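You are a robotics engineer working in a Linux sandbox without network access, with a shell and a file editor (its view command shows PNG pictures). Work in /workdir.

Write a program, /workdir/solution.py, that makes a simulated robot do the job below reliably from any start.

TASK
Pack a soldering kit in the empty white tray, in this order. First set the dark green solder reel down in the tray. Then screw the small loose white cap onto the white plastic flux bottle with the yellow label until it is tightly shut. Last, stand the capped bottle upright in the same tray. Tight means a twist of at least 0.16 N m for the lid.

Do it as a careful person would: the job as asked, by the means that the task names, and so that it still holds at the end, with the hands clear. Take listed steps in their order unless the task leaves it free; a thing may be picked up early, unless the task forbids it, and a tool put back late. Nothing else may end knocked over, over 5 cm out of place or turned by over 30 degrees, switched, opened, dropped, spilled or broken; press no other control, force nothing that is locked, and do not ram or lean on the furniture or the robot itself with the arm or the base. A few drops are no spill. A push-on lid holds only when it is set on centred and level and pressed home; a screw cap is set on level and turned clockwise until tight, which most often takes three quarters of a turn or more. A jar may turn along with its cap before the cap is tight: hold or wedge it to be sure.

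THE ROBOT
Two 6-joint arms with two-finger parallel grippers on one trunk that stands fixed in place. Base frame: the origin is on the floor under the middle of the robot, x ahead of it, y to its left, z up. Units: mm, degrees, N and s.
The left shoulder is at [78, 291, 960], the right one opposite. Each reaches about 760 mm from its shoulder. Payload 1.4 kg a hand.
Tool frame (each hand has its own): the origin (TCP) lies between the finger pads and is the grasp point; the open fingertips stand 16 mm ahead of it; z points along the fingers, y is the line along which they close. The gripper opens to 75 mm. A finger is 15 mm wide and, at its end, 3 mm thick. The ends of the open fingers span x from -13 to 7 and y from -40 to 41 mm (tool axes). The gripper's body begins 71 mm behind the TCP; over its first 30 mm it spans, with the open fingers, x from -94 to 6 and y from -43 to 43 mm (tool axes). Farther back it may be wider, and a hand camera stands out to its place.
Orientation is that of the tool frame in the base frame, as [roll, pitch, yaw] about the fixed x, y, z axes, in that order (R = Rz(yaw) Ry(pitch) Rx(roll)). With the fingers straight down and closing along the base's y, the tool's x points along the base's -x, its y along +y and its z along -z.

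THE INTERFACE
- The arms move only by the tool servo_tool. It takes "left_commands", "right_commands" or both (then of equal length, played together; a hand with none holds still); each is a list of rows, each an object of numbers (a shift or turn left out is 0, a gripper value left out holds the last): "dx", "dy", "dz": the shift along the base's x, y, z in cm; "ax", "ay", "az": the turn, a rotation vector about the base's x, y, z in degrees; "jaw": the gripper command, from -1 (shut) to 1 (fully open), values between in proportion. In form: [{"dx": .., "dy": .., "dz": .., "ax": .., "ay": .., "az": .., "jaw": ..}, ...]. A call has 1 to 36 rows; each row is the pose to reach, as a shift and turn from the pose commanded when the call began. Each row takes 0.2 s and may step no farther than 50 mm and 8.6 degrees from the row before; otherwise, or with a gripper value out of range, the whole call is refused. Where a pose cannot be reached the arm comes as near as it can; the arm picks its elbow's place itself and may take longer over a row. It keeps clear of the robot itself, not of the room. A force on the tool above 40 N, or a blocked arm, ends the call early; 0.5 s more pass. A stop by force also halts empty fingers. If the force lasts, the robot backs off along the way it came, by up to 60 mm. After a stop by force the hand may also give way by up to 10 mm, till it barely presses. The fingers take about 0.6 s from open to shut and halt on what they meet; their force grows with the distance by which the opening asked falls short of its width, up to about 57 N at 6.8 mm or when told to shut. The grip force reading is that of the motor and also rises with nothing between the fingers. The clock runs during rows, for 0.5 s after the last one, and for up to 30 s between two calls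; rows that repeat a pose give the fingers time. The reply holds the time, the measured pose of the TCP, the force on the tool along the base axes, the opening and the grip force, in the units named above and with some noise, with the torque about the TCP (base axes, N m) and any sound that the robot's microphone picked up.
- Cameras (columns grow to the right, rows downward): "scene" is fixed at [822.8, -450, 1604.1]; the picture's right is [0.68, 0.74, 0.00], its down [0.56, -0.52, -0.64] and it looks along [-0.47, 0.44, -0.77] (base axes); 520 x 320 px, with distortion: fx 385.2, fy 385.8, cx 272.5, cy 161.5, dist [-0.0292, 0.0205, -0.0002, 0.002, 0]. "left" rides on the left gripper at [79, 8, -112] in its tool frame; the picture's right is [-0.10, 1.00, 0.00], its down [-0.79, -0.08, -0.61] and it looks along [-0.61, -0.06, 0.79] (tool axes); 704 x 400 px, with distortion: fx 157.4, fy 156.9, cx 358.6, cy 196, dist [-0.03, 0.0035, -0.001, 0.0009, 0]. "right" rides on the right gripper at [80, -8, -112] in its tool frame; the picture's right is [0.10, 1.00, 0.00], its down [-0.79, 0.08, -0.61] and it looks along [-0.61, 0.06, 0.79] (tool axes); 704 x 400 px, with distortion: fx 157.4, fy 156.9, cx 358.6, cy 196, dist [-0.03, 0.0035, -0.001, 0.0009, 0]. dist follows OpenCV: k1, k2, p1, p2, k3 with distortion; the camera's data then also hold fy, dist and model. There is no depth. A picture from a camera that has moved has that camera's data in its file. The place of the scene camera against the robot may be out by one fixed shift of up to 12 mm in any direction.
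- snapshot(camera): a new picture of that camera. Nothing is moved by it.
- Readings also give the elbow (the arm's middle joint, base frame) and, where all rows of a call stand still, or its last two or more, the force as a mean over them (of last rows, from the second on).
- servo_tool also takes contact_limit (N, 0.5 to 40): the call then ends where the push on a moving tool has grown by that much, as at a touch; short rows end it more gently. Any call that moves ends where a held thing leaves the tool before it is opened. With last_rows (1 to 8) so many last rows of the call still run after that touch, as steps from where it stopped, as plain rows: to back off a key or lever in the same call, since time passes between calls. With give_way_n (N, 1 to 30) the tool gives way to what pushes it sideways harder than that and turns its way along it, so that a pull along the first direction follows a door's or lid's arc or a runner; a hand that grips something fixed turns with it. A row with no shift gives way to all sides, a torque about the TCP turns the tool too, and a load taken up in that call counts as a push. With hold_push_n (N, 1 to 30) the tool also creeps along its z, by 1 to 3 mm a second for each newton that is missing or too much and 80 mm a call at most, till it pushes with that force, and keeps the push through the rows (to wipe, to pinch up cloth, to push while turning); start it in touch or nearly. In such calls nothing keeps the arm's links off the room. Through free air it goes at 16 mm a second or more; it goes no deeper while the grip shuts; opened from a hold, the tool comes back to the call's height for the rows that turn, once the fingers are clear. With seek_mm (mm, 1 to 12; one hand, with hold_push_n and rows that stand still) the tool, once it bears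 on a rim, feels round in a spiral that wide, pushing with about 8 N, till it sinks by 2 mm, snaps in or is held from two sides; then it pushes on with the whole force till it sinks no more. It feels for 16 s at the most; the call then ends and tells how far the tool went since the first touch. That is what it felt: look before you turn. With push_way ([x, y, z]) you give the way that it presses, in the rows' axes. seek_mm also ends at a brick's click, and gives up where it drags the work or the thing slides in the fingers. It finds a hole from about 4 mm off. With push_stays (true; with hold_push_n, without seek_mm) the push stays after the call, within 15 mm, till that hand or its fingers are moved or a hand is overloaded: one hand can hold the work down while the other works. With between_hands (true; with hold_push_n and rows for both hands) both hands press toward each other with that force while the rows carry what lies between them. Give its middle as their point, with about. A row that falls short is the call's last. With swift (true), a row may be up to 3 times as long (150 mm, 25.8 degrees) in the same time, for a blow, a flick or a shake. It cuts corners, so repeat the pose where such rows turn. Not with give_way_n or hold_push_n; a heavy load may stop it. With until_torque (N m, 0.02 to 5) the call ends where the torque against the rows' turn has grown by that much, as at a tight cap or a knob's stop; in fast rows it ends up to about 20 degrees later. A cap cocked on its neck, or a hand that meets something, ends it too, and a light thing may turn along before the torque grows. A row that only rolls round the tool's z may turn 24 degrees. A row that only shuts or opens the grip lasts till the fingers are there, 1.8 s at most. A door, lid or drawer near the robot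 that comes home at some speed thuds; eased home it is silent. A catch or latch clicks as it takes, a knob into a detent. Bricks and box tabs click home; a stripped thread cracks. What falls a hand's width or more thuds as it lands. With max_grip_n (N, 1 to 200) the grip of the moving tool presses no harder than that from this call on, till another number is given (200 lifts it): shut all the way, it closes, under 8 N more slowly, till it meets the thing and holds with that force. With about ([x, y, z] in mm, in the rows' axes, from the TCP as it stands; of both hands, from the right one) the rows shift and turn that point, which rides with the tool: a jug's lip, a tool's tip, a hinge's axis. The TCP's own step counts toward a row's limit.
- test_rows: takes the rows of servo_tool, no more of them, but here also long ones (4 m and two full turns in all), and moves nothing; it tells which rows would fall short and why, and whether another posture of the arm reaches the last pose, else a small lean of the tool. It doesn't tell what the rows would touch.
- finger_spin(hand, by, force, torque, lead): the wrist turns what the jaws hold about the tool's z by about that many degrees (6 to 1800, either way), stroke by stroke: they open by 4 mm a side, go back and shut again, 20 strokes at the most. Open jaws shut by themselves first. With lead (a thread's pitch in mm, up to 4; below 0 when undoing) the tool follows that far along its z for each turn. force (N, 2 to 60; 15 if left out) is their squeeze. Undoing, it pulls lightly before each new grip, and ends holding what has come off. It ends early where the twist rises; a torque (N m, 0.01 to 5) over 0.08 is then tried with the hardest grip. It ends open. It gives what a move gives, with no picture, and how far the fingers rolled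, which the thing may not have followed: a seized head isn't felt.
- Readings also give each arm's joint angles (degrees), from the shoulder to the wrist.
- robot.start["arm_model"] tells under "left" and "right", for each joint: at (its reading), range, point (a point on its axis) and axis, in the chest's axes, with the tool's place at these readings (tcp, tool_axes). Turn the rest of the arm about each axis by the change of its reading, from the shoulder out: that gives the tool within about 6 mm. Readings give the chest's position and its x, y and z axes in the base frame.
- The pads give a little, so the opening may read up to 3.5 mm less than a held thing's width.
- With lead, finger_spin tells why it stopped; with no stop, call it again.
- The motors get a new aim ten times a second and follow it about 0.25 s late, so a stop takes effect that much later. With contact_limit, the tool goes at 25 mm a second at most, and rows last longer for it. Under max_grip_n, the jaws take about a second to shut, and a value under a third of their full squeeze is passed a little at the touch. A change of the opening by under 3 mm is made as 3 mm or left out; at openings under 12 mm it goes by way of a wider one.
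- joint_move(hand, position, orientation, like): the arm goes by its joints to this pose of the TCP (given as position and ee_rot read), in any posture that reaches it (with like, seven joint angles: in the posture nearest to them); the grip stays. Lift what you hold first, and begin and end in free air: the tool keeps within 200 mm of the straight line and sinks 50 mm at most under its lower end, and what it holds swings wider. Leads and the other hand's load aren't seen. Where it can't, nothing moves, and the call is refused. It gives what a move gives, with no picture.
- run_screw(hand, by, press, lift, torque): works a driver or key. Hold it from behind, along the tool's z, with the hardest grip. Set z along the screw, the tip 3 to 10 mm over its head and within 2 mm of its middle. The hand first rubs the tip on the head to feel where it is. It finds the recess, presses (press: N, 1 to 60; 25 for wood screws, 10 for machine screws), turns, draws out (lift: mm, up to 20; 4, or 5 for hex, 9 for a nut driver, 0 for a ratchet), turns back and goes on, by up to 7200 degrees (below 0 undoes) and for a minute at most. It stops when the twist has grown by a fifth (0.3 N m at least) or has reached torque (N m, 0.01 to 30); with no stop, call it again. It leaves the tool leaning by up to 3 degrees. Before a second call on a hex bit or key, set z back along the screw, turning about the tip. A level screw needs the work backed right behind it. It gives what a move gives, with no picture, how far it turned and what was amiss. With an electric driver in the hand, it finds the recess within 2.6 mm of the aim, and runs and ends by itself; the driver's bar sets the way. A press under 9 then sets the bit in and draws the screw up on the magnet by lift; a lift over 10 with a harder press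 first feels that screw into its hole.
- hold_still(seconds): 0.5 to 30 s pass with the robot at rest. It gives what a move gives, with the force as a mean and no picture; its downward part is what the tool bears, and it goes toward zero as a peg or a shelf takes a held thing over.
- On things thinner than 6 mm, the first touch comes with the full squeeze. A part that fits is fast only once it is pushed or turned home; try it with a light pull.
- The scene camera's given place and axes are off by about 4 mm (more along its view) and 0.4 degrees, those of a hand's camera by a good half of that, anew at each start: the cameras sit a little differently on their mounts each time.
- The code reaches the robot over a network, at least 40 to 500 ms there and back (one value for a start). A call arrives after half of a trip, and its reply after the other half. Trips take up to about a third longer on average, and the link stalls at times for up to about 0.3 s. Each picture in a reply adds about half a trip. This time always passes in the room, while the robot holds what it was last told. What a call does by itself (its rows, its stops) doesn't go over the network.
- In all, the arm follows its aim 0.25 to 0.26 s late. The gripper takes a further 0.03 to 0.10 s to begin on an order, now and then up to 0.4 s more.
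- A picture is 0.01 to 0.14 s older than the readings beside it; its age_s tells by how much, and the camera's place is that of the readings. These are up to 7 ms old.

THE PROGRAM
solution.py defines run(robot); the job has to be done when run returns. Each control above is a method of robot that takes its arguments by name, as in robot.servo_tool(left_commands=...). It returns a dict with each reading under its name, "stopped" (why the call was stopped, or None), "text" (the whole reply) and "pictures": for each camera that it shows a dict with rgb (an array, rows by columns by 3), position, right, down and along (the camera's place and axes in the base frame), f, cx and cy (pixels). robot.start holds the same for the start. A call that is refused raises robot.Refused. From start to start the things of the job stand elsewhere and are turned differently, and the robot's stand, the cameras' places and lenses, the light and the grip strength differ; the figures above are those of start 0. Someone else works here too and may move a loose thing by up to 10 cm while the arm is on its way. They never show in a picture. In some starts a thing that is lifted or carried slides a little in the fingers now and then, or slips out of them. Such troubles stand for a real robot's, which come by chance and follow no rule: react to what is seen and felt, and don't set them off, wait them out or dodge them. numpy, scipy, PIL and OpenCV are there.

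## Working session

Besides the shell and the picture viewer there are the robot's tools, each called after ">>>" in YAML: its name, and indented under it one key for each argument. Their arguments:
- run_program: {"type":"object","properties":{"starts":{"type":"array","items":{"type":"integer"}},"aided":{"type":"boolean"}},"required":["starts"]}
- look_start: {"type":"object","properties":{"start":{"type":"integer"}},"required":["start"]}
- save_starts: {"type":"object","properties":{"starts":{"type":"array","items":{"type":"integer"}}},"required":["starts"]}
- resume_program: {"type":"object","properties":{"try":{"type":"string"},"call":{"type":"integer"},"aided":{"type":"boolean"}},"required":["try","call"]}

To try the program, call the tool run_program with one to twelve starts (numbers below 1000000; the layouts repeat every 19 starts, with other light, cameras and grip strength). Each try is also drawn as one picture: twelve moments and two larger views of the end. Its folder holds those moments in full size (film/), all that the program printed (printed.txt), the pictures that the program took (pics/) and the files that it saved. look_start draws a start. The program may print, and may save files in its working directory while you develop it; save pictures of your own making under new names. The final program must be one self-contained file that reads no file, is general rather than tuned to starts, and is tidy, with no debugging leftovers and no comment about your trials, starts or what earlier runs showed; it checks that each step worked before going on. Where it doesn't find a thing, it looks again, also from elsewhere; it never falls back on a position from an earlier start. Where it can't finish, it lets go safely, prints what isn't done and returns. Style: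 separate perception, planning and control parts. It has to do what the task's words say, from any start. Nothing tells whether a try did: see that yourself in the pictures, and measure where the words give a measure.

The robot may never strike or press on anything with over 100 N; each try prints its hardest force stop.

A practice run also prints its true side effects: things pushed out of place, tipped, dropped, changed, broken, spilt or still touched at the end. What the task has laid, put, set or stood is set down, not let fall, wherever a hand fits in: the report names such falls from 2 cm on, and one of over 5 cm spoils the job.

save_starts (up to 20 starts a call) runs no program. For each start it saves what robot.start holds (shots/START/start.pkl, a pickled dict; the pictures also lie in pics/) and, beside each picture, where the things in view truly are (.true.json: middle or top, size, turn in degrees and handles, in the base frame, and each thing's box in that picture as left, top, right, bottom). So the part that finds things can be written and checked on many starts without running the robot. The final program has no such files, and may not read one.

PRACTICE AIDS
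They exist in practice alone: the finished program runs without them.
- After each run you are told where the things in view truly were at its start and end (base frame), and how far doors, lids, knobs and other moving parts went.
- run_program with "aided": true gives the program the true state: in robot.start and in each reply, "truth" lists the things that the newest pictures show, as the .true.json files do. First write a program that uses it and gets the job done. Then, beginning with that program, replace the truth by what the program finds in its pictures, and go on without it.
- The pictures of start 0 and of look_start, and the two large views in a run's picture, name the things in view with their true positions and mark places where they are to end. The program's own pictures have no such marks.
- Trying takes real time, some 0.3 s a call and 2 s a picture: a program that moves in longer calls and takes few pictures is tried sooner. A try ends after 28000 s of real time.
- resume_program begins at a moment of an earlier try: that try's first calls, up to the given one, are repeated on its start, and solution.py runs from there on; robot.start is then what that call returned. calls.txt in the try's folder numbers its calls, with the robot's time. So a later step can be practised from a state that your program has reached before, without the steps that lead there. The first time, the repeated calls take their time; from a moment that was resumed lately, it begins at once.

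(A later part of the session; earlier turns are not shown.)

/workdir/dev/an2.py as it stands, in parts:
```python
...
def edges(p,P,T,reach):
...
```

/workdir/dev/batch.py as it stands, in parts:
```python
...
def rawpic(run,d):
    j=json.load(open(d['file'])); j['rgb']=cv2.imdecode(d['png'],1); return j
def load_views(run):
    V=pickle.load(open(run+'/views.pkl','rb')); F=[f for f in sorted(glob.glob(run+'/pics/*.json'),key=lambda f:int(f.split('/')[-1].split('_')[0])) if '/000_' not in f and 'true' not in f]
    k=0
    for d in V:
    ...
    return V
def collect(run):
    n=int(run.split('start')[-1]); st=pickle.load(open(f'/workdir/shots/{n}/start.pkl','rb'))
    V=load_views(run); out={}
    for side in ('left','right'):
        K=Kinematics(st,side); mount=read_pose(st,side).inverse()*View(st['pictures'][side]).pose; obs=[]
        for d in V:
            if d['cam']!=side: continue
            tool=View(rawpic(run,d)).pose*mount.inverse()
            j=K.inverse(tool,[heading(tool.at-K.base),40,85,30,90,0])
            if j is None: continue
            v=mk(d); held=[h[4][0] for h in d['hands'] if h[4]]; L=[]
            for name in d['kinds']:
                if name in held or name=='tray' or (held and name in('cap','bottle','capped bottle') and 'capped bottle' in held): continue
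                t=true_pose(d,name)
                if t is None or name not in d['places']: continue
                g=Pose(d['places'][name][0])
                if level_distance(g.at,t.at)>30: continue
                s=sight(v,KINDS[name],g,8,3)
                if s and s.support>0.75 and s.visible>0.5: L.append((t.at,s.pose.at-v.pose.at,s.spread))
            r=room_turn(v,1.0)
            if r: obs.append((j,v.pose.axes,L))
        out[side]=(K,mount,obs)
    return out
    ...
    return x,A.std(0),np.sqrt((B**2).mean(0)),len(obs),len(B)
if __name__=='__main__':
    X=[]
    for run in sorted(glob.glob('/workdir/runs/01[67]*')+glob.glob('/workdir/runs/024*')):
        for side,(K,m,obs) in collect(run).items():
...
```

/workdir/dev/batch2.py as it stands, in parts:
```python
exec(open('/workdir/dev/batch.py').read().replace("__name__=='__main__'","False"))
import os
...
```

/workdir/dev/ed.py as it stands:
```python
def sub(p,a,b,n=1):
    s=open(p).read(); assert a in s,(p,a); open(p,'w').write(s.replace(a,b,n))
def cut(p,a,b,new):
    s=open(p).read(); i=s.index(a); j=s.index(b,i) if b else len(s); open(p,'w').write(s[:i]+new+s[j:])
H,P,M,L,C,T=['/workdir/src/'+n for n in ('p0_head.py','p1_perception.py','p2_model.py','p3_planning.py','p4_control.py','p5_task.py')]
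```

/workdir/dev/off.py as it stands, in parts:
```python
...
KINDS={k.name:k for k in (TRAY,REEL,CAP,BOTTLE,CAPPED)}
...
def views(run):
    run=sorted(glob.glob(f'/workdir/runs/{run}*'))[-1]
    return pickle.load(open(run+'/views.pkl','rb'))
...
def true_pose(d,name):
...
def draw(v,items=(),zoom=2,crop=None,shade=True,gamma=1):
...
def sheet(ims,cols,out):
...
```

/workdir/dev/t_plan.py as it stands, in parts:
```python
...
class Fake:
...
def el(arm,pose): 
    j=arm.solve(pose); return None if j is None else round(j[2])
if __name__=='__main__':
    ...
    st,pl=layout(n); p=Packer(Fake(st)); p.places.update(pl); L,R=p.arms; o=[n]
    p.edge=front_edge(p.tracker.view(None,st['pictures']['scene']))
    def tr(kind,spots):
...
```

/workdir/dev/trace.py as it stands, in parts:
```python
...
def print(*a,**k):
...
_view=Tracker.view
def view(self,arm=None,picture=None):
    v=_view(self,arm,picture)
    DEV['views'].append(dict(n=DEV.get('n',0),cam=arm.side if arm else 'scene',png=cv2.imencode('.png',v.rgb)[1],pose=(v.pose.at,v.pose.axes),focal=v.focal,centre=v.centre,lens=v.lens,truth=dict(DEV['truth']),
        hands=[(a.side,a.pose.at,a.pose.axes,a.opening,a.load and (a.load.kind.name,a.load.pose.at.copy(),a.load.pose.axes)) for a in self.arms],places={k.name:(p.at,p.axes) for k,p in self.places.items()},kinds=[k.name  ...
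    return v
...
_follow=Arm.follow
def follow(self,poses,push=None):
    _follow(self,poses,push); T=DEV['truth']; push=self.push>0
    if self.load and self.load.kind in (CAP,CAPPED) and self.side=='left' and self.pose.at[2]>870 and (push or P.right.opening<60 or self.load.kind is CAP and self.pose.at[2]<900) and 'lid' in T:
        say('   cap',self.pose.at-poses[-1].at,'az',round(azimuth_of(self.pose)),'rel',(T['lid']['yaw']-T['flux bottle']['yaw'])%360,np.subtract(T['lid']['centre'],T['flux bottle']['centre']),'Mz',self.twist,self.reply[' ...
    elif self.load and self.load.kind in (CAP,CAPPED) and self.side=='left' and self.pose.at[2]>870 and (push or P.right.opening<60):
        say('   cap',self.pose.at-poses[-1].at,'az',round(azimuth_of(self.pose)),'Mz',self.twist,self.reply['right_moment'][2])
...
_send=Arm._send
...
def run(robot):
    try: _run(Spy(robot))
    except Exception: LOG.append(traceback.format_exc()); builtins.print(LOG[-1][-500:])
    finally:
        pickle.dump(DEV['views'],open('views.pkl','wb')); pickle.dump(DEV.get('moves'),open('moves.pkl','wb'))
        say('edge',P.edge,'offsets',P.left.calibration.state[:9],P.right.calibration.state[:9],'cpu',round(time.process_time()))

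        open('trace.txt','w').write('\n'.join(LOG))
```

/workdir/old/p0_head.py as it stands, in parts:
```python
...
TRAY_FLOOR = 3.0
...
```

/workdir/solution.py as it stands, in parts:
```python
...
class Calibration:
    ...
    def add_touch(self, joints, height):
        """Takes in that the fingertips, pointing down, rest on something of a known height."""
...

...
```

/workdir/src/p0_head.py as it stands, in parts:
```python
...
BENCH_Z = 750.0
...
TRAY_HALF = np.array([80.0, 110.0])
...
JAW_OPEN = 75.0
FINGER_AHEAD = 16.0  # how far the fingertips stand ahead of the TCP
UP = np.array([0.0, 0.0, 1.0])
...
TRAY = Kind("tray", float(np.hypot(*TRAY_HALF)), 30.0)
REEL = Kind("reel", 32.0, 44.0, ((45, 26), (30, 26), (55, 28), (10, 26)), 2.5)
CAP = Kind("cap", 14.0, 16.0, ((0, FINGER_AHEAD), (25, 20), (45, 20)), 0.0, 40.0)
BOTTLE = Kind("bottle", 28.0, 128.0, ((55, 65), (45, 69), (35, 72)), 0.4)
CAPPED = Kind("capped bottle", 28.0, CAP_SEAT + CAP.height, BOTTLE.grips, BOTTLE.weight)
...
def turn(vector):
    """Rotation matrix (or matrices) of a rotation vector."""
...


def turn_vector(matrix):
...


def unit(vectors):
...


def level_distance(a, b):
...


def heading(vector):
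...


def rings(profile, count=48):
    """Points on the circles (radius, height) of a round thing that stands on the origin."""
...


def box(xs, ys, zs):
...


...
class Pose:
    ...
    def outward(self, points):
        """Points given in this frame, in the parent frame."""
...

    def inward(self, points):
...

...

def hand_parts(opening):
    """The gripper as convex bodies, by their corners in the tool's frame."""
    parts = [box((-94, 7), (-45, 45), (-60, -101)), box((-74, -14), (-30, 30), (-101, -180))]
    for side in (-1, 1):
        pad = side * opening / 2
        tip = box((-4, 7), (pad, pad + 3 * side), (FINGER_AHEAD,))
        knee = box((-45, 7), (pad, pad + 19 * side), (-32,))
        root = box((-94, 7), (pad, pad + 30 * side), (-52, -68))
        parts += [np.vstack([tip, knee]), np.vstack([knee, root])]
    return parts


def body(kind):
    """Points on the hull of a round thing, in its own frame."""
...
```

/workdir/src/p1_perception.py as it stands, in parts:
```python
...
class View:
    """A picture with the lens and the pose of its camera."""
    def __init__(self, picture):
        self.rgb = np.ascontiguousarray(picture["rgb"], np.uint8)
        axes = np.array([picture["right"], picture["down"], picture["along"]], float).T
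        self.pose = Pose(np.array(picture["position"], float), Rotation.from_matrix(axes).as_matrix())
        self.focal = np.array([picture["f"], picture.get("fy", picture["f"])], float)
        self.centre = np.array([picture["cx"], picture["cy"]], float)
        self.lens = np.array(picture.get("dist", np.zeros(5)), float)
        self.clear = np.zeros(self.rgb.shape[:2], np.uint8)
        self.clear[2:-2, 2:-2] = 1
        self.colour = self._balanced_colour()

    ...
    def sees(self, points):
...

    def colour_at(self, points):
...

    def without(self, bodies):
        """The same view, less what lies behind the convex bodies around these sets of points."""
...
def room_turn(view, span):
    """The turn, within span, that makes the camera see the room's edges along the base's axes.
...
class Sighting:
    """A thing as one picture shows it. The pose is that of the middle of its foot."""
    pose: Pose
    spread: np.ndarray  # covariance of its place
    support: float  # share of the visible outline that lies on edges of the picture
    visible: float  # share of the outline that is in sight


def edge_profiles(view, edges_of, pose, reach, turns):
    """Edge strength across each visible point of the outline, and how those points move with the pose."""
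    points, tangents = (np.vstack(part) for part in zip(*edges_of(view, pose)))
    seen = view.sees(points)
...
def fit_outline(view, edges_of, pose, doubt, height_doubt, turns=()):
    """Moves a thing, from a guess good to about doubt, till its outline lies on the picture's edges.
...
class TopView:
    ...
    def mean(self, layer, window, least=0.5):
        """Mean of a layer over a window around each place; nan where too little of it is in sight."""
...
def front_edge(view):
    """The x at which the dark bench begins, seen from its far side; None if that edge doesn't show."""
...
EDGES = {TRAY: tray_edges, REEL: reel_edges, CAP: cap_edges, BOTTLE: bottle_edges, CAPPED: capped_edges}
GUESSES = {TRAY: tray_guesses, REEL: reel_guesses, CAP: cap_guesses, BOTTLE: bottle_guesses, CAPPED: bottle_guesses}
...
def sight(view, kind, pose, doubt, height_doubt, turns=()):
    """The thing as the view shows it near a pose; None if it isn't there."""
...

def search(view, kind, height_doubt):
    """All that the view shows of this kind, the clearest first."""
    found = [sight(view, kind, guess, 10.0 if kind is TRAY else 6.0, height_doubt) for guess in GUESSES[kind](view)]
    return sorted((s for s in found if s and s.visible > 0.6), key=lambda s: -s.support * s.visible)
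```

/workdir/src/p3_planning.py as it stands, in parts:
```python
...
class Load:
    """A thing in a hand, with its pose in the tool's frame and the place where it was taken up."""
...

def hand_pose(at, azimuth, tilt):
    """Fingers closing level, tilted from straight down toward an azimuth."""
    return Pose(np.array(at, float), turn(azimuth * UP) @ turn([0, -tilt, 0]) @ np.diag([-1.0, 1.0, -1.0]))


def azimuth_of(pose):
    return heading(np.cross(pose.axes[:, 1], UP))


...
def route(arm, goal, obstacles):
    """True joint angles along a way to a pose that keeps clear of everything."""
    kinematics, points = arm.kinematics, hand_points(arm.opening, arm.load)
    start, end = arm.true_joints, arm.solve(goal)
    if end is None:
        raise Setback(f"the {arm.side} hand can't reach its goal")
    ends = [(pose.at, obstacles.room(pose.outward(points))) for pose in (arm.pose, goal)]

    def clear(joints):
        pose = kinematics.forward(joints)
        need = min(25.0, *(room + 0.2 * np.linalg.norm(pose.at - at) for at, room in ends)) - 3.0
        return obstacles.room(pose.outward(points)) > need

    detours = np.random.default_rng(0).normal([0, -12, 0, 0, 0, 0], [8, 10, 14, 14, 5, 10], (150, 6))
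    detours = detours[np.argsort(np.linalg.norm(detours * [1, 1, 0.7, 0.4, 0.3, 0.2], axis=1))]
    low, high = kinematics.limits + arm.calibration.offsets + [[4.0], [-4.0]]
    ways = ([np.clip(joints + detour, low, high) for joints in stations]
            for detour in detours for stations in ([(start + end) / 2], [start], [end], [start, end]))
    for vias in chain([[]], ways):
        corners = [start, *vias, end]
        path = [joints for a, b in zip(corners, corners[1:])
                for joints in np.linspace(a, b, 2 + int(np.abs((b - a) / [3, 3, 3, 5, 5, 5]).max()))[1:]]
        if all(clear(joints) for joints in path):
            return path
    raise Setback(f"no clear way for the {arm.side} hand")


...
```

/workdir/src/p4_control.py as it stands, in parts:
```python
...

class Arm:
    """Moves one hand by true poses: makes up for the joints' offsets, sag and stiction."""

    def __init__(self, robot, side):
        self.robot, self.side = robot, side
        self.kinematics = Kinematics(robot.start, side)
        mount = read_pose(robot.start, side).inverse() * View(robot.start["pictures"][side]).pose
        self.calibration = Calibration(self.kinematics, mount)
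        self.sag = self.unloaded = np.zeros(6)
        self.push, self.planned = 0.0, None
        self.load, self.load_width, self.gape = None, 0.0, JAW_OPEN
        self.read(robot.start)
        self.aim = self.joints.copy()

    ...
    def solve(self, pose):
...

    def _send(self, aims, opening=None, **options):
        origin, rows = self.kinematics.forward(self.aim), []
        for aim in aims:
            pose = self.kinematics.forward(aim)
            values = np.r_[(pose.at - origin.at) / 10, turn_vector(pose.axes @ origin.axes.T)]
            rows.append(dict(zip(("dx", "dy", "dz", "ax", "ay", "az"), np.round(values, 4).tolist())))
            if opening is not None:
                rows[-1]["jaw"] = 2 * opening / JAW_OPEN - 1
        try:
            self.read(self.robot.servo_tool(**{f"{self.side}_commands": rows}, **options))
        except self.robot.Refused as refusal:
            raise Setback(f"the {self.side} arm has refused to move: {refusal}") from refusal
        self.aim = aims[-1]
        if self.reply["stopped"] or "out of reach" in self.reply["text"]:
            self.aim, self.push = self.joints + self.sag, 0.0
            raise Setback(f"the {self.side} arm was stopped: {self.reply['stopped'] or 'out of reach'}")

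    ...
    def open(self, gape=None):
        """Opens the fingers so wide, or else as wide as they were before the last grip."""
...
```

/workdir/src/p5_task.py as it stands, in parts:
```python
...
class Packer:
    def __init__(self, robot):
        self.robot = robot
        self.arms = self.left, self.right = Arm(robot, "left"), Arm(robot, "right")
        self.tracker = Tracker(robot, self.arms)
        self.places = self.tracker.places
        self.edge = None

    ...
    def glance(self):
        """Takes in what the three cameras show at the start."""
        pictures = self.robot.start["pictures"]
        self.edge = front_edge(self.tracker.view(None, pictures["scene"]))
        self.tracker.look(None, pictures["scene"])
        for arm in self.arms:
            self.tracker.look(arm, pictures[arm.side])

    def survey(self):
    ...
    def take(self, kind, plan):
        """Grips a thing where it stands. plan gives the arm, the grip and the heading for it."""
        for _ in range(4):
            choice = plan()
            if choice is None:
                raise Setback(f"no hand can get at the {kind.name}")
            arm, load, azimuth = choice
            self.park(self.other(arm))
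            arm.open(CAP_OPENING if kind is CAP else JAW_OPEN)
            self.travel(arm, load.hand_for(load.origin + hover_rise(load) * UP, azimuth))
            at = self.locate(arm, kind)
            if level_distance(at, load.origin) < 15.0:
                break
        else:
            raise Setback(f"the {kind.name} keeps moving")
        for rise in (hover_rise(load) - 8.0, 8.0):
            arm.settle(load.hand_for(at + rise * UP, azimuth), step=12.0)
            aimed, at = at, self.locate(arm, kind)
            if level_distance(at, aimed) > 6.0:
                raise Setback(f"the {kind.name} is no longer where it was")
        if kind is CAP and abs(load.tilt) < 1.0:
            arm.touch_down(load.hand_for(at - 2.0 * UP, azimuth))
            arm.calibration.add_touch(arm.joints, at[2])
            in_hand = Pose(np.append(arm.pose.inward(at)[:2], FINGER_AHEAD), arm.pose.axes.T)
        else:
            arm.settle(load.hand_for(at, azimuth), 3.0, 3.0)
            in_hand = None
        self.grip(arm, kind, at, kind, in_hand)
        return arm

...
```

```bash
cd /workdir; cat > src/p2_model.py <<'E'
# ======================================================================================
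# Where the arms, the cameras and the things truly are
# ======================================================================================

JOINTS = [0, 1, 3, 4, 5, 6]  # the readings list a seventh joint that doesn't move
LEAST_BEND = 38.0  # of the elbow; a straighter arm is unsteady


def read_pose(reply, side):
    axes = Rotation.from_euler("xyz", reply[f"{side}_ee_rot"], degrees=True).as_matrix()
    return Pose(np.array(reply[f"{side}_position"], float), axes)


def hand_pose(at, azimuth, tilt):
    """Fingers closing level, tilted from straight down toward an azimuth."""
    return Pose(np.array(at, float), turn(azimuth * UP) @ turn([0, -tilt, 0]) @ np.diag([-1.0, 1.0, -1.0]))


class Kinematics:
    def __init__(self, start, side):
        model = start["arm_model"][side]
        chest = frame(start["chest position"], start["chest axes"])
        self.home = np.array(model["at"], float)[JOINTS]
        self.limits = np.array(model["range"], float)[JOINTS].T
        self.points = chest.outward(np.array(model["point"])[JOINTS])
        self.axes = unit(np.array(model["axis"])[JOINTS]) @ chest.axes.T
        self.tool = chest * frame(model["tcp"], model["tool_axes"])

    @property
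    def base(self):
        return self.points[0]

    def shifted(self, shift):
        other = copy(self)
        other.points, other.tool = self.points + shift, self.tool.shifted(shift)
        return other

    def chain(self, joints):
        """The tool's pose, and the Jacobian of its place and orientation."""
        link, axes, points = Pose(np.zeros(3)), [], []
        for rotation, point, axis in zip(turn(self.axes * (joints - self.home)[:, None]), self.points, self.axes):
            axes.append(link.axes @ axis)
            points.append(link.outward(point))
            link = link * Pose(point - rotation @ point, rotation)
        tool = link * self.tool
        return tool, np.hstack([np.radians(np.cross(axes, tool.at - np.array(points))), axes]).T

    def forward(self, joints):
        return self.chain(joints)[0]

    def inverse(self, pose, seed=None):
        """The joint angles for a pose, ignoring their limits; None if it is out of reach."""
        joints = np.array([heading(pose.at - self.base), 40.0, 85.0, 30.0, 90.0, 0.0] if seed is None else seed, float)
        for _ in range(20):
            tool, jacobian = self.chain(joints)
            error = np.r_[pose.at - tool.at, turn_vector(pose.axes @ tool.axes.T)]
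            if np.abs(error).max() < 0.01:
                return joints
            step = np.linalg.solve(jacobian.T @ jacobian + 1e-3 * np.eye(6), jacobian.T @ error)
            joints += step * min(1.0, 25.0 / np.abs(step).max())
            joints[2] = max(joints[2], 18.0)  # keeps the elbow up
        return None

    def slack(self, joints):
        """How far the joint nearest to its limit is from it."""
        return float(min(np.min([joints - self.limits[0], self.limits[1] - joints]), joints[2] - LEAST_BEND))


class Estimator:
    """One Kalman filter for named groups of unknowns. Slopes are given as a dict by those names."""

    def __init__(self):
        self.state, self.spread, self.slots = np.zeros(0), np.zeros((0, 0)), {}

    def __getitem__(self, name):
        return self.state[self.slots[name]]

    def reset(self, name, value, spread):
        """Starts a group afresh, unrelated to all others."""
        if name not in self.slots:
            self.slots[name] = slice(len(self.state), len(self.state) + len(value))
            self.state, self.spread = np.append(self.state, value), np.pad(self.spread, (0, len(value)))
        slot = self.slots[name]
        self.spread[slot, :] = self.spread[:, slot] = 0.0
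        self.state[slot], self.spread[slot, slot] = value, spread

    def loosen(self, name, errors):
        self.spread[self.slots[name], self.slots[name]] += np.diag(np.square(errors))

    def _rows(self, slopes):
        return sum(np.atleast_2d(block) @ np.eye(len(self.state))[self.slots[name]] for name, block in slopes.items())

    def doubt(self, slopes):
        rows = self._rows(slopes)
        return np.sqrt(np.diag(rows @ self.spread @ rows.T))

    def update(self, error, slopes, noise):
        """Takes in a measurement, unless it is far off what is known. Returns whether it did."""
        error, rows = np.atleast_1d(error), self._rows(slopes)
        total = np.linalg.inv(rows @ self.spread @ rows.T + noise)
        if error @ total @ error > 25:
            return False
        gain = self.spread @ rows.T @ total
        self.state = self.state + gain @ error
        self.spread = self.spread - gain @ rows @ self.spread
        return True


class SceneCamera:
    """The fixed camera. Unknown are the errors of its given place and orientation."""
    name, load = "scene", None

    def __init__(self, estimator):
        self.estimator, self.given = estimator, None
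        estimator.reset(self.name, np.zeros(6), np.diag([7.0] * 3 + [0.4] * 3) ** 2)

    def read_camera(self, pose):
        self.given = pose

    def camera(self):
        """The camera's true pose, and the slopes of its place and orientation by the unknowns."""
        errors = self.estimator[self.name]
        return Pose(self.given.at + errors[:3], turn(errors[3:]) @ self.given.axes), np.eye(6)


class ArmModel:
    """An arm with its camera. Unknown are the offsets of its joint readings, its camera's mount and its base.

    The offsets turn the hand by degrees, yet leave it within millimetres of its reading where it rests.
    """

    def __init__(self, start, side, estimator):
        self.name, self.estimator = side, estimator
        self.nominal = Kinematics(start, side)
        self.given_mount = read_pose(start, side).inverse() * View(start["pictures"][side]).pose
        self.load = None
        self.read(start)
        rest = self.nominal.inverse(hand_pose([300.0, np.copysign(290.0, self.nominal.base[1]), 1000.0], 0.0, 0.0))
        errors = np.diag([0.5, 0.4, 0.4, 2.0, 2.0, 2.5] + [1.5] * 3 + [2.0] * 3)
        errors[9:, :6] = -self.nominal.chain(rest)[1][:3] @ errors[:6, :6]
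        estimator.reset(side, np.zeros(12), errors @ errors.T)

    def read(self, reply):
        self.joints = np.array(reply[f"{self.name}_joint angles"], float)[JOINTS]
        self._refine(read_pose(reply, self.name))
        self.opening = reply[f"{self.name}_grip_width"]
        self.twist = reply[f"{self.name}_moment"][2]
        self.reply = reply

    def read_camera(self, pose):
        """Takes in the reading that comes with a picture. The offsets change a little with posture and load."""
        self._refine(pose * self.given_mount.inverse())
        self.estimator.loosen(self.name, [0.06] * 6 + [0.0] * 3 + [0.3] * 3)

    def _refine(self, tool):
        """Takes the joint angles from a reading of the tool's pose, which is the finer one."""
        joints = self.nominal.inverse(tool, self.joints)
        if joints is not None and np.abs(joints - self.joints).max() < 2.0:
            self.joints = joints

    @property
    def offsets(self):
        return self.estimator[self.name][:6]

    @property
    def mount(self):
        return self.given_mount.shifted(self.estimator[self.name][6:9])

    @property
    def kinematics(self):
        return self.nominal.shifted(self.estimator[self.name][9:])

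    @property
    def true_joints(self):
        return self.joints + self.offsets

    @property
    def pose(self):
        return self.kinematics.forward(self.true_joints)

    def camera(self):
        """The camera's true pose, and the slopes of its place and orientation by the unknowns."""
        tool, jacobian = self.kinematics.chain(self.true_joints)
        camera = tool * self.mount
        place = jacobian[:3] + np.radians(np.cross(jacobian[3:].T, camera.at - tool.at)).T
        return camera, np.block([[place, tool.axes, np.eye(3)], [jacobian[3:], np.zeros((3, 6))]])

    def learn_from_grip(self, aside):
        """Takes in how far aside in the tool's frame a thing was seen that lies midway between the fingers."""
        self.estimator.update(-aside, {self.name: np.eye(12)[7]}, 0.3 ** 2)

    def learn_from_touch(self, height):
        """Takes in that the fingertips, pointing down, rest on something of a known height."""
        tool, jacobian = self.kinematics.chain(self.true_joints)
        self.estimator.update(height + FINGER_AHEAD - tool.at[2], {self.name: np.r_[jacobian[2], np.zeros(3), UP]}, 1.0)

    def heading_to(self, at):
        return heading(at - self.nominal.base)

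    def reaches(self, pose, slack):
        joints = self.kinematics.inverse(pose)
        return joints is not None and self.nominal.slack(joints - self.offsets) > slack


def walls_between(tray, a, b):
    """The corners of those walls of the tray that have one of two points on either side."""
    corners, ends = box(*np.outer(TRAY_HALF, (-1, 1)), (0.0, TRAY.height)), tray.inward([a, b])
    return [tray.outward(corners[side * corners[:, axis] > 0]) for axis, side in product((0, 1), (-1, 1))
            if np.prod(side * ends[:, axis] - TRAY_HALF[axis]) < 0]


class Tracker:
    """Keeps the places of the things up to date, and calibrates the cameras by them and by the room's edges."""

    def __init__(self, robot, arms, estimator):
        self.robot, self.arms, self.estimator = robot, arms, estimator
        self.scene = SceneCamera(estimator)
        self.kinds = [BOTTLE, REEL, CAP, TRAY]
        self.places = {}

    def in_tray(self, at):
        return TRAY in self.places and bool(np.all(np.abs(self.places[TRAY].inward(at)[:2]) < TRAY_HALF))

    def floor(self, at):
        return BENCH_Z + TRAY_FLOOR * self.in_tray(at)

    def note(self, kind, at=None):
        """Records that a thing now stands at about this place, or else that its place is not known."""
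        self.places.pop(kind, None)
        if at is not None:
            self.places[kind] = Pose(np.append(at[:2], self.floor(at)))
            self.estimator.reset(kind, at[:2], 300.0 ** 2 * np.eye(2))

    def exchange(self, old, new):
        """For the bottle, when it has gained or lost its cap."""
        self.kinds = [new, REEL] + [CAP] * (new is BOTTLE) + [TRAY]
        place = self.places.pop(old, None)
        self.note(new, place and place.at)

    def doubt(self, eye):
        """Standard errors of a camera's place and orientation."""
        return self.estimator.doubt({eye.name: eye.camera()[1]})

    def view(self, eye, picture=None):
        """A new picture from a hand or from the scene camera, with the camera's true pose."""
        view = View(picture or self.robot.snapshot(camera=eye.name)["pictures"][eye.name])
        eye.read_camera(view.pose)
        view.pose, slopes = eye.camera()
        view = view.without(arm.pose.outward(part) for arm in self.arms for part in hand_parts(arm.opening))
        found = room_turn(view, min(9.0, 1.0 + 3 * self.doubt(eye)[3:].max()))
        if found and self.estimator.update(found[0], {eye.name: slopes[3:]}, 4 * found[1] + 0.2 ** 2 * np.eye(3)):
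            view.pose = Pose(eye.camera()[0].at, turn(found[0]) @ view.pose.axes)
        return view

    def _unobstructed(self, view, kind):
        """The view without the things that may cover this one."""
        others = [(other, place) for other, place in self.places.items() if other not in (kind, TRAY)]
        others += [(arm.load.kind, arm.pose * arm.load.pose) for arm in self.arms if arm.load]
        walls = []
        if kind in self.places and kind is not TRAY:
            at = self.places[kind].at
            others = [(other, place) for other, place in others if place.at[2] > BENCH_Z + 10
                      or level_distance(view.pose.at, place.at) < level_distance(view.pose.at, at)]
            walls = walls_between(self.places[TRAY], view.pose.at, at) if TRAY in self.places else []
        return view.without([place.outward(body(other)) for other, place in others] + walls)

    def _sight(self, view, kind, eye):
        """A thing as the view shows it: where it was, or else not far from there."""
        view, known, doubt = self._unobstructed(view, kind), self.places.get(kind), self.doubt(eye)[:3]
        sighting = known and sight(view, kind, known, 5 + 1.5 * doubt[:2].max(), 1.5 + doubt[2])
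        if sighting:
            return sighting
        found = search(view, kind, 2 + doubt[2], known)
        return next((each for each in found if not known or level_distance(each.pose.at, known.at) < 140), None)

    def _learn(self, kind, eye, sighting, ray):
        """Takes in where a thing's foot was seen from the camera. Returns whether that can be so."""
        floor = BENCH_Z if kind is TRAY else self.floor(sighting.pose.at)
        noise = (8 if kind is TRAY else 2) * sighting.spread + np.eye(3) * (1.0 + (0.005 * np.linalg.norm(ray)) ** 2)

        def update():
            camera, slopes = eye.camera()
            error = np.append(self.estimator[kind], floor) - camera.at - ray
            return self.estimator.update(error, {eye.name: slopes[:3], kind: -np.eye(3)[:, :2]}, noise)

        if kind not in self.places or not update():
            if kind in self.places and not sighting.convincing:
                return False
            self.note(kind, sighting.pose.at)
            if not update():
                self.note(kind)
                return False
        axes = sighting.pose.axes if sighting.convincing else self.places[kind].axes
        self.places[kind] = Pose(np.append(self.estimator[kind], floor), axes)
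        return True

    @staticmethod
    def update_load(view, arm):
        """Finds how a thing lies in the hand that holds it. Returns whether the view shows it."""
        load, tool = arm.load, view.pose * arm.mount.inverse()
        expected = tool * load.pose
        sighting = sight(view, load.kind, expected, 3.0, 0.1 if load.kind is CAP else 1.0)
        if not sighting or np.linalg.norm(sighting.pose.at - expected.at) > 3.0:
            slid = [sight(view, load.kind, expected.shifted(-drop * UP), 4.0, 3.0, [tool.axes[:, 1]])
                    for drop in np.arange(0.0, min(load.kind.height, 45.0), 8.0)]
            slid = max(filter(None, slid), key=lambda each: each.support, default=None)
            if slid and slid.support > (sighting.support + 0.1 if sighting else 0.6):
                sighting = slid
        if sighting is None:
            return False
        load.pose = tool.inverse() * sighting.pose
        if load.kind is CAP:
            before = arm.mount
            arm.learn_from_grip(load.pose.at[1])
            load.pose = arm.mount * before.inverse() * load.pose
        return True

    @staticmethod
    def load_rests_at(arm, height):
        """Corrects the load's distance from the camera, now that a touch has told the height of its foot."""
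        foot = arm.pose.outward(arm.load.pose.at)
        ray = foot + arm.load.kind.height / 2 * UP - arm.camera()[0].at
        arm.load.pose = Pose(arm.pose.inward(foot + ray * (height - foot[2]) / ray[2]), arm.load.pose.axes)

    def look(self, eye=None, picture=None):
        """Takes a picture, with the scene camera if no arm is given, and learns from it. Returns the kinds seen."""
        eye = eye or self.scene
        view, seen = self.view(eye, picture), {}
        load = [eye.load.kind] if eye.load and self.update_load(view, eye) else []
        for kind in self.kinds:
            if not any(arm.load and arm.load.kind is kind for arm in self.arms):
                view.pose = Pose(eye.camera()[0].at, view.pose.axes)
                sighting = self._sight(view, kind, eye)
                if sighting and self._learn(kind, eye, sighting, sighting.pose.at - view.pose.at):
                    seen[kind] = view.pose.inward(sighting.pose.at + kind.height * UP), sighting.spread
        for kind, place in self.places.items():
            at = np.append(self.estimator[kind], place.at[2])
            if kind in seen and kind is not TRAY and eye is not self.scene:
                top, noise = seen[kind]
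                leeway = np.diag([4.0, 4.0, 2.0])  # up close, the picture knows better than the arm's model
                at += leeway @ np.linalg.solve(leeway + noise, eye.camera()[0].outward(top) - kind.height * UP - at)
            self.places[kind] = Pose(np.append(at[:2], place.at[2]), place.axes)
        return load + list(seen)
E
python3 - <<'E'
exec(open('/workdir/dev/ed.py').read())
import re
sub(H,'def hand_parts(','''def frame(at, axes):
    """The pose with this origin whose x, y and z axes are, up to rounding, the given ones."""
    return Pose(np.array(at, float), Rotation.from_matrix(np.transpose(axes)).as_matrix())


def hand_parts(''')
cut(P,'        axes = np.array([picture["right"]','        self.focal','        self.pose = frame(picture["position"], [picture["right"], picture["down"], picture["along"]])\n')
sub(P,'''    visible: float  # share of the outline that is in sight
''','''    visible: float  # share of the outline that is in sight

    @property
    def convincing(self):
        return self.support > 0.7 and self.visible > 0.45
''')
cut(P,'def search(',None,'''def search(view, kind, height_doubt, near=None):
    """All that the view shows of this kind, the clearest first. Near a pose, it is found by its outline alone."""
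    found = [sight(view, kind, guess, 10.0 if kind is TRAY else 6.0, height_doubt) for guess in GUESSES[kind](view)]
    found = [each for each in found if each and each.visible > 0.6]
    if near and not found:
        around = [sight(view, kind, near.shifted(shift), 7.0, height_doubt) for shift in rings([(14.0, 0.0)], 6)]
        found = [each for each in around if each and each.convincing]
    return sorted(found, key=lambda each: -each.support * each.visible)
''')
cut(L,'def hand_pose(','def azimuth_of','')
cut(C,'class Arm:','    def _send(','''class Arm(ArmModel):
    """Moves one hand by true poses: makes up for the joints' offsets, sag and stiction."""

    def __init__(self, robot, side, estimator):
        super().__init__(robot.start, side, estimator)
        self.robot, self.aim = robot, self.joints.copy()
        self.sag = self.unloaded = np.zeros(6)
        self.push, self.planned = 0.0, None
        self.load_width, self.gape = 0.0, JAW_OPEN

    @property
    def holds(self):
        """Whether the load is still between the fingers."""
        return self.load is not None and self.opening > self.load_width - 6.0

''')
for f in (L,C,T,'/workdir/dev/trace.py'):
    s=open(f).read()
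    s=s.replace('.calibration.offsets','.offsets').replace('self.side','self.name').replace('arm.side','arm.name').replace('arm.solve(goal)','kinematics.inverse(goal)').replace('arm.calibration.add_touch(arm.joints, at[2])','arm.learn_from_touch(at[2])')
    open(f,'w').write(s)
s=open(C).read(); i=s.index('    def _send('); j=s.index('    def follow(')
open(C,'w').write(s[:i]+s[i:j].replace('self.kinematics','self.nominal')+s[j:])
sub(T,'''        self.arms = self.left, self.right = Arm(robot, "left"), Arm(robot, "right")
        self.tracker = Tracker(robot, self.arms)
''','''        estimator = Estimator()
        self.arms = self.left, self.right = Arm(robot, "left", estimator), Arm(robot, "right", estimator)
        self.tracker = Tracker(robot, self.arms, estimator)
''')
sub(T,'front_edge(self.tracker.view(None, pictures["scene"]))\n        self.tracker.look(None, pictures["scene"])\n        for arm in self.arms:\n            self.tracker.look(arm, pictures[arm.name])\n',
 'front_edge(View(pictures["scene"]))\n        for eye in (self.tracker.scene, *self.arms):\n            self.tracker.look(eye, pictures[eye.name])\n')
t='/workdir/dev/trace.py'
sub(t,'def view(self,arm=None,picture=None):','def view(self,arm,picture=None):')
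sub(t,"cam=arm.name if arm else 'scene',png","cam=arm.name,png"); sub(t,"(a.side,","(a.name,"); sub(t,"doubt=arm.calibration.doubt(arm.joints) if arm else None","doubt=self.doubt(arm)")
sub(t,"P.left.calibration.state[:9],P.right.calibration.state[:9]","*[P.tracker.estimator[n] for n in ('left','right','scene')]")
sub('/workdir/dev/t_plan.py',"arm.solve(pose)","arm.kinematics.inverse(pose)"); sub('/workdir/dev/t_plan.py',"arm.side","arm.name"); sub('/workdir/dev/t_plan.py',"p.tracker.view(None,st['pictures']['scene'])","View(st['pictures']['scene'])")
E
grep -n "calibration\|\.side" src/*.py dev/trace.py
cat > dev/replay.py <<'E'
"""replays the recorded views of runs through the tracker"""
exec(open('/workdir/dev/batch.py').read().replace("__name__=='__main__'","False"))
class Fake:
    def __init__(s,st): s.start=st
def start_of(run):
    n=int(run.split('start')[-1]); f=run+'/start.pkl'
    return pickle.load(open(f if os.path.exists(f) else f'/workdir/shots/{n}/start.pkl','rb'))
import os
def replay(run,hook=None):
    p=Packer(Fake(start_of(run))); tr=p.tracker; V=load_views(run); washeld=set(); out=[]
    if V[1]['cam']=='scene' and V[1]['n']==0: V=[None]+V[1:]
    for i,d in enumerate(V):
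        if d is None: continue
        pic=rawpic(run,d); eye=tr.scene
        for a,h in zip(p.arms,d['hands']):
            if d['cam']==a.name:
                eye=a; j=a.nominal.inverse(View(pic).pose*a.given_mount.inverse()); a.joints=j
            else:
                j=a.kinematics.inverse(Pose(h[1],h[2]))
                if j is not None: a.joints=j-a.offsets
            a.opening=h[3]; a.load=h[4] and Load(KINDS[h[4][0]],Pose(h[4][1].copy(),h[4][2]),None)
        kinds=[KINDS[k] for k in d['kinds']]
        if (CAPPED in kinds)!=(CAPPED in tr.kinds):
            tr.exchange(*((BOTTLE,CAPPED) if CAPPED in kinds else (CAPPED,BOTTLE))); tr.note(CAP)
            if CAPPED in kinds and 'capped bottle' in d['places']: tr.note(CAPPED,true_pose(d,'bottle').at)
        held={a.load.kind for a in p.arms if a.load}
        for k in held: tr.note(k)
        for k in washeld-held:
            if k.name in d['places']: tr.note(k,true_pose(d,k.name).at+[2,-2,0])
        washeld=held
        if held and eye is p.right and not eye.load: continue
        if hook: hook(i,d,p,eye,pic)
        seen=tr.look(eye,pic)
        E={k:tr.places[k].at-true_pose(d,k.name).at for k in seen if k not in held and true_pose(d,k.name) is not None}
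        yaw=(heading(tr.places[TRAY].axes[:,0])-heading(true_pose(d,'tray').axes[:,0])+90)%180-90 if TRAY in seen else 0
        out.append((i,d['cam'],E,yaw,seen))
    return out
def one(run):
    out=replay(run); E=[(np.linalg.norm(e[:2]),i,c,k.name,e) for i,c,D,_,_ in out for k,e in D.items()]
    cnt={k.name[:4]:sum(k in o[4] for o in out) for k in (TRAY,REEL,CAP,BOTTLE,CAPPED)}
    s=f"{run[-11:]} views {len(out)} {cnt} rms {np.sqrt(np.mean([e[0]**2 for e in E])):.1f} "+' '.join(f'{i}{c[0]}:{k}{np.round(e[:2]).astype(int)}' for d,i,c,k,e in E if d>8)+' '.join(f' {i}{c[0]}:yaw{y:.0f}' for i,c,_,y,_ in out if abs(y)>3)
    return s
if __name__=='__main__':
    from multiprocessing import Pool
    cv2.setNumThreads(1)
    runs=sorted(r for a in sys.argv[1:] for r in glob.glob(f'/workdir/runs/{a}*'))
    with Pool(2) as pool:
        for s in pool.imap(one,runs): print(s,flush=True)
E
export OMP_NUM_THREADS=1; time python3 dev/replay.py 016 017 024
```

```text
/016_start0 views 34 {'tray': 30, 'reel': 24, 'cap': 15, 'bott': 22, 'capp': 10} rms 4.6 1s:bottle[ 8 12] 1s:reel[ 5 11] 1s:cap[ 8 15] 1s:tray[ 4 18] 2l:tray[9 1] 3r:tray[10 -1]
/017_start1 views 37 {'tray': 26, 'reel': 28, 'cap': 21, 'bott': 30, 'capp': 0} rms 33.6 1s:bottle[-4 -9] 1s:reel[ -4 -10] 1s:cap[-4 -9] 1s:tray[ -4 -12] 36r:cap[307 105]
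/017_start2 views 22 {'tray': 14, 'reel': 20, 'cap': 11, 'bott': 11, 'capp': 0} rms 6.0 1s:bottle[ 7 -6] 1s:reel[ 5 -6] 2l:tray[-31  21] 2l:yaw-90
/017_start3 views 48 {'tray': 42, 'reel': 37, 'cap': 30, 'bott': 36, 'capp': 0} rms 2.2 
/017_start4 views 21 {'tray': 14, 'reel': 18, 'cap': 13, 'bott': 16, 'capp': 0} rms 5.1 1s:bottle[-4 -8] 1s:reel[-5 -7] 1s:cap[-6 -9] 1s:tray[-4 -7]
/017_start5 views 30 {'tray': 13, 'reel': 18, 'cap': 21, 'bott': 21, 'capp': 0} rms 3.5 1s:bottle[-8 -5] 1s:reel[-9 -2] 1s:cap[-9 -5]
/017_start6 views 38 {'tray': 26, 'reel': 22, 'cap': 20, 'bott': 30, 'capp': 0} rms 2.6 1s:reel[-5  6]
/024_start1 views 37 {'tray': 30, 'reel': 29, 'cap': 17, 'bott': 19, 'capp': 12} rms 3.3 1s:bottle[-4 -9] 1s:reel[ -4 -10] 1s:cap[-4 -9] 1s:tray[ -4 -12]
/024_start2 views 38 {'tray': 26, 'reel': 37, 'cap': 20, 'bott': 25, 'capp': 0} rms 4.7 1s:bottle[ 7 -6] 1s:reel[ 5 -6] 2l:tray[-31  21] 2l:yaw-90
/024_start3 views 45 {'tray': 37, 'reel': 37, 'cap': 19, 'bott': 30, 'capp': 12} rms 2.2 
/024_start4 views 40 {'tray': 27, 'reel': 26, 'cap': 18, 'bott': 22, 'capp': 12} rms 4.3 1s:bottle[-4 -8] 1s:reel[-5 -7] 1s:cap[-6 -9] 1s:tray[-4 -7]
real	1m40.465s
user	3m4.259s
sys	0m1.451s
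```

```bash
cd /workdir; cat > dev/peek.py <<'E'
exec(open('/workdir/dev/replay.py').read().replace("__name__=='__main__'","False"))
def peek(run,idx,kinds,zoom=1.5):
    run=glob.glob(f'/workdir/runs/{run}')[0]; ims=[]; f=Tracker._sight; cur={}
    def g(self,view,kind,eye):
        s=f(self,view,kind,eye)
        if cur['i'] in idx and kind.name in kinds:
            print(cur['i'],kind.name,s and (s.pose.at,round(s.support,2),round(s.visible,2)),'true',true_pose(cur['d'],kind.name).at,'known',self.places.get(kind) and self.places[kind].at)
            ims.append(draw(self._unobstructed(view,kind),([(kind,s.pose,(255,0,0))] if s else [])+[(kind,true_pose(cur['d'],kind.name),(0,255,0))],zoom=zoom))
        return s
    class Stop(Exception): pass
    def hook(i,d,*a):
        if i>max(idx): raise Stop
        cur.update(i=i,d=d)
    Tracker._sight=g
    try: replay(run,hook)
    except Stop: pass
    Tracker._sight=f
    return ims
E
python3 - <<'E'
exec(open('/workdir/dev/peek.py').read())
sheet(peek('024_start2',[2],['tray'])+peek('017_start1',[36],['cap']),1,'a.png')
E
```

```text
016_start0 l [ 0.04 -0.15 -0.06  0.32  0.51  0.48 -2.88  0.35 -0.  ] rot [0.13 0.26 0.13] pos(sig) [0.58 0.52 0.51] 21 22
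016_start0 r [-0.39 -1.27  2.18 -2.48  0.05  0.37 -0.24  2.01 -4.25] rot [0.21 0.43 0.18] pos(sig) [1.04 0.35 0.5 ] 14 7
017_start1 l [-0.45  0.57 -0.94  1.67 -0.66 -0.84  0.17  1.79 -0.98] rot [0.2  0.23 0.18] pos(sig) [0.95 0.54 0.96] 18 21
017_start1 r [ 0.68  0.28  0.08  0.34  1.7   2.97 -1.91  2.64 -1.04] rot [0.28 0.27 0.17] pos(sig) [0.5  0.84 0.59] 15 13
017_start2 l [-0.27  1.64  0.53  1.29 -0.67  1.29 -8.34  4.54  0.34] rot [0.56 0.76 0.11] pos(sig) [0.8  0.53 0.47] 5 4
017_start2 r [-0.62 -0.28  0.52 -0.93 -1.32  0.93 -1.59  0.55 -0.51] rot [0.22 0.23 0.21] pos(sig) [0.5  0.83 1.07] 15 8
017_start3 l [ 0.66 -2.04  2.81 -2.76  1.21  1.28 -2.14  0.39  0.51] rot [0.2  0.23 0.16] pos(sig) [0.59 0.68 0.94] 25 26
017_start3 r [-0.11 -0.77  1.41 -2.15  0.67 -1.14  0.26  5.78 -1.41] rot [0.16 0.26 0.24] pos(sig) [0.71 0.53 0.7 ] 18 19
017_start4 l [ 0.4   0.71 -0.14  1.66  2.3   0.08 -2.67 -0.98  0.66] rot [0.18 0.21 0.08] pos(sig) [0.52 0.81 0.58] 7 11
017_start4 r [-0.88 -0.9   1.67 -2.75 -2.53 -2.26 -0.81  2.41  1.75] rot [0.33 0.25 0.09] pos(sig) [0.69 1.25 0.78] 11 7
017_start5 l [ 0.48 -0.89  1.16 -0.79  1.87  3.54  0.5   0.48 -1.97] rot [0.25 0.26 0.14] pos(sig) [0.38 0.65 0.41] 16 20
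017_start5 r [-0.71 -0.73  1.12 -1.17 -2.11 -2.39  2.11  1.25 -1.59] rot [0.18 0.29 0.15] pos(sig) [0.62 0.85 0.36] 11 10
017_start6 l [-0.39 -0.35  0.63 -0.44  0.18  5.54 -1.2  -0.58  0.6 ] rot [0.31 0.24 0.21] pos(sig) [0.57 0.51 0.72] 18 21
017_start6 r [ 0.35  2.02 -2.38  4.12  1.28 -0.66 -2.19 -0.99  3.45] rot [0.09 0.27 0.16] pos(sig) [0.55 0.74 1.1 ] 15 10
024_start1 l [-0.42  0.9  -0.98  1.54 -0.66 -0.97  0.31  2.03 -2.79] rot [0.25 0.32 0.16] pos(sig) [0.72 0.71 1.07] 22 14
024_start1 r [ 0.36  0.11  0.18  0.44  1.52  2.71 -2.19  3.02 -0.89] rot [0.26 0.23 0.14] pos(sig) [0.53 0.71 0.51] 14 12
024_start2 l [-0.28  1.7   0.49  1.39 -0.71  1.43 -8.56  5.06  0.38] rot [0.17 0.33 0.21] pos(sig) [0.83 0.49 0.46] 8 4
024_start2 r [-0.78 -0.74  1.42 -1.33 -1.47  0.78 -3.84  2.05  1.68] rot [0.2  0.25 0.19] pos(sig) [0.48 0.48 0.62] 17 7
024_start3 l [ 0.61 -1.71  2.67 -2.78  1.22  1.13 -1.6  -0.4  -0.94] rot [0.26 0.29 0.14] pos(sig) [0.9  0.81 1.13] 29 31
024_start3 r [-0.25 -0.69  1.21 -2.05  0.61 -1.26  0.56  7.22 -1.06] rot [0.24 0.25 0.2 ] pos(sig) [0.67 0.44 0.57] 15 18
024_start4 l [ 0.63  2.34 -2.8   2.99  2.48  0.33 -0.4   1.83 -0.64] rot [0.21 0.24 0.17] pos(sig) [0.93 1.29 1.84] 25 27
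024_start4 r [-1.07 -1.02  1.95 -2.8  -2.73 -2.51 -2.58  3.02  2.45] rot [0.49 0.24 0.12] pos(sig) [0.82 1.3  0.62] 14 7
[0.55 1.18 1.52 2.   1.5  2.02 3.09 2.91 1.72]
2 tray (array([478.89, -49.53, 748.15]), 0.73, 0.65) true [509. -69. 750.] known None
36 cap (array([707.16, 270.7 , 750.04]), 0.81, 1.0) true [400. 162. 889.] known None
```

View /workdir/view/a.png

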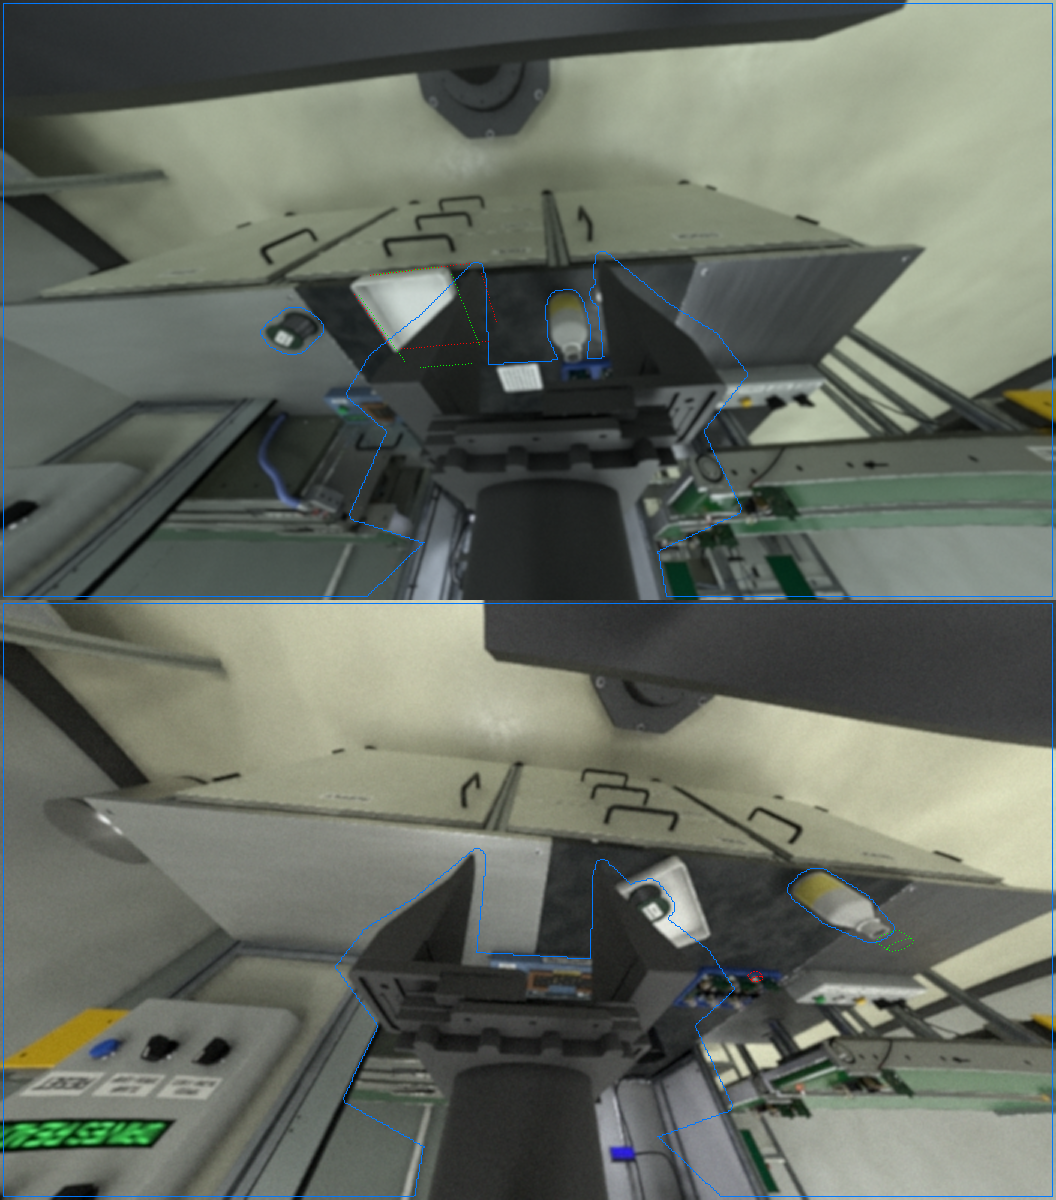

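```bash
cd /workdir; sed -i 's/exec(open(.\/workdir\/dev\/batch.py.).read().replace("__name__==.__main__.","False"))/exec(open("\/workdir\/dev\/batch.py").read().split("\\nif __na"+"me__")[0])/' dev/replay.py; head -3 dev/replay.py; cat > dev/col.py <<'E'
exec(open('/workdir/dev/peek.py').read())
def patches(view,kind,pose):
    if kind is TRAY: return {'white':pose.outward(box(np.linspace(-70,70,8),np.linspace(-100,100,11),(TRAY.height,)))}
    if kind is CAP: return {'white':pose.outward(rings([(4,16),(9,16)],8))}
    if kind is REEL: return {'green':pose.outward(rings([(27,44)],24))}
    toward=unit((view.pose.at-pose.at)*[1,1,0]); wall=np.array([pose.at+28*toward@turn(a*UP) for a in (-45,-25,0,25,45)])
    return {'yellow':np.vstack([wall+h*UP for h in (15,30,44)]),'white':np.vstack([wall+h*UP for h in (56,66,76)])}
S={}
def add(view,kind,pose,tag):
    for name,pts in patches(view,kind,pose).items():
        ok=view.sees(pts)
        if ok.mean()<0.3: continue
        b,g,y=view.colour_at(pts[ok]).T
        q=lambda v,p:float(np.percentile(v,p))
        r=(q(b,15),q((abs(g)+abs(y))/(b+20),85)) if name=='white' else (q(g/(b+15),30),q(b,70)) if name=='green' else (q((y-abs(g-y/3))/(b+15),40),q(b,50))
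        S.setdefault((kind.name[-6:],name),[]).append(r+(tag,))
for n in range(19):
    st=pickle.load(open(f'/workdir/shots/{n}/start.pkl','rb')); T={t['name']:t for t in json.load(open(f'/workdir/shots/{n}/pics/000_scene.true.json'))}
    v=View(st['pictures']['scene']); o=[]
    for k in (TRAY,REEL,CAP,BOTTLE):
        t=true_pose(dict(truth=T),k.name)
        if t is None: continue
        s=fit_outline(v,EDGES[k],t,14,7,[UP] if k is TRAY else ()); f=search(v,k,9)
        if s and level_distance(s.pose.at,t.at)<22: add(v,k,s.pose,f's{n}')
        o.append(f"{k.name[:4]} {s.support:.2f} {np.round(s.pose.at-t.at).astype(int)} {[(round(x.support,2),round(level_distance(x.pose.at,t.at))) for x in f]}")
    print(n,*o,sep=' | ')
f0=Tracker._sight
def g(self,view,kind,eye):
    s=f0(self,view,kind,eye); t=true_pose(cur['d'],kind.name)
    if s and t is not None and level_distance(s.pose.at,t.at)<12: add(self._unobstructed(view,kind),kind,s.pose,cur['tag'])
    return s
Tracker._sight=g; cur={}
for run in sorted(glob.glob('/workdir/runs/024*')+glob.glob('/workdir/runs/016*')+glob.glob('/workdir/runs/017_start[56]')):
    replay(run,lambda i,d,*a:cur.update(d=d,tag=f"{run[-10:]}:{i}{d['cam'][0]}"))
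for k,v in S.items():
    a=np.array([r[:2] for r in v]); print(k,len(v),np.percentile(a[:,0],[0,2,10,50,100]),np.percentile(a[:,1],[0,50,90,98,100]),[v[i][2] for i in np.argsort(a[:,0])[:3]])
E
python3 dev/col.py
```

```text
"""replays the recorded views of runs through the tracker"""
exec(open("/workdir/dev/batch.py").read().split("\nif __na"+"me__")[0])
class Fake:Traceback (most recent call last):
  File "/workdir/dev/col.py", line 18, in <module>
    st=pickle.load(open(f'/workdir/shots/{n}/start.pkl','rb')); T={t['name']:t for t in json.load(open(f'/workdir/shots/{n}/pics/000_scene.true.json'))}
                                                                   ~^^^^^^^^
TypeError: string indices must be integers, not 'str'
```

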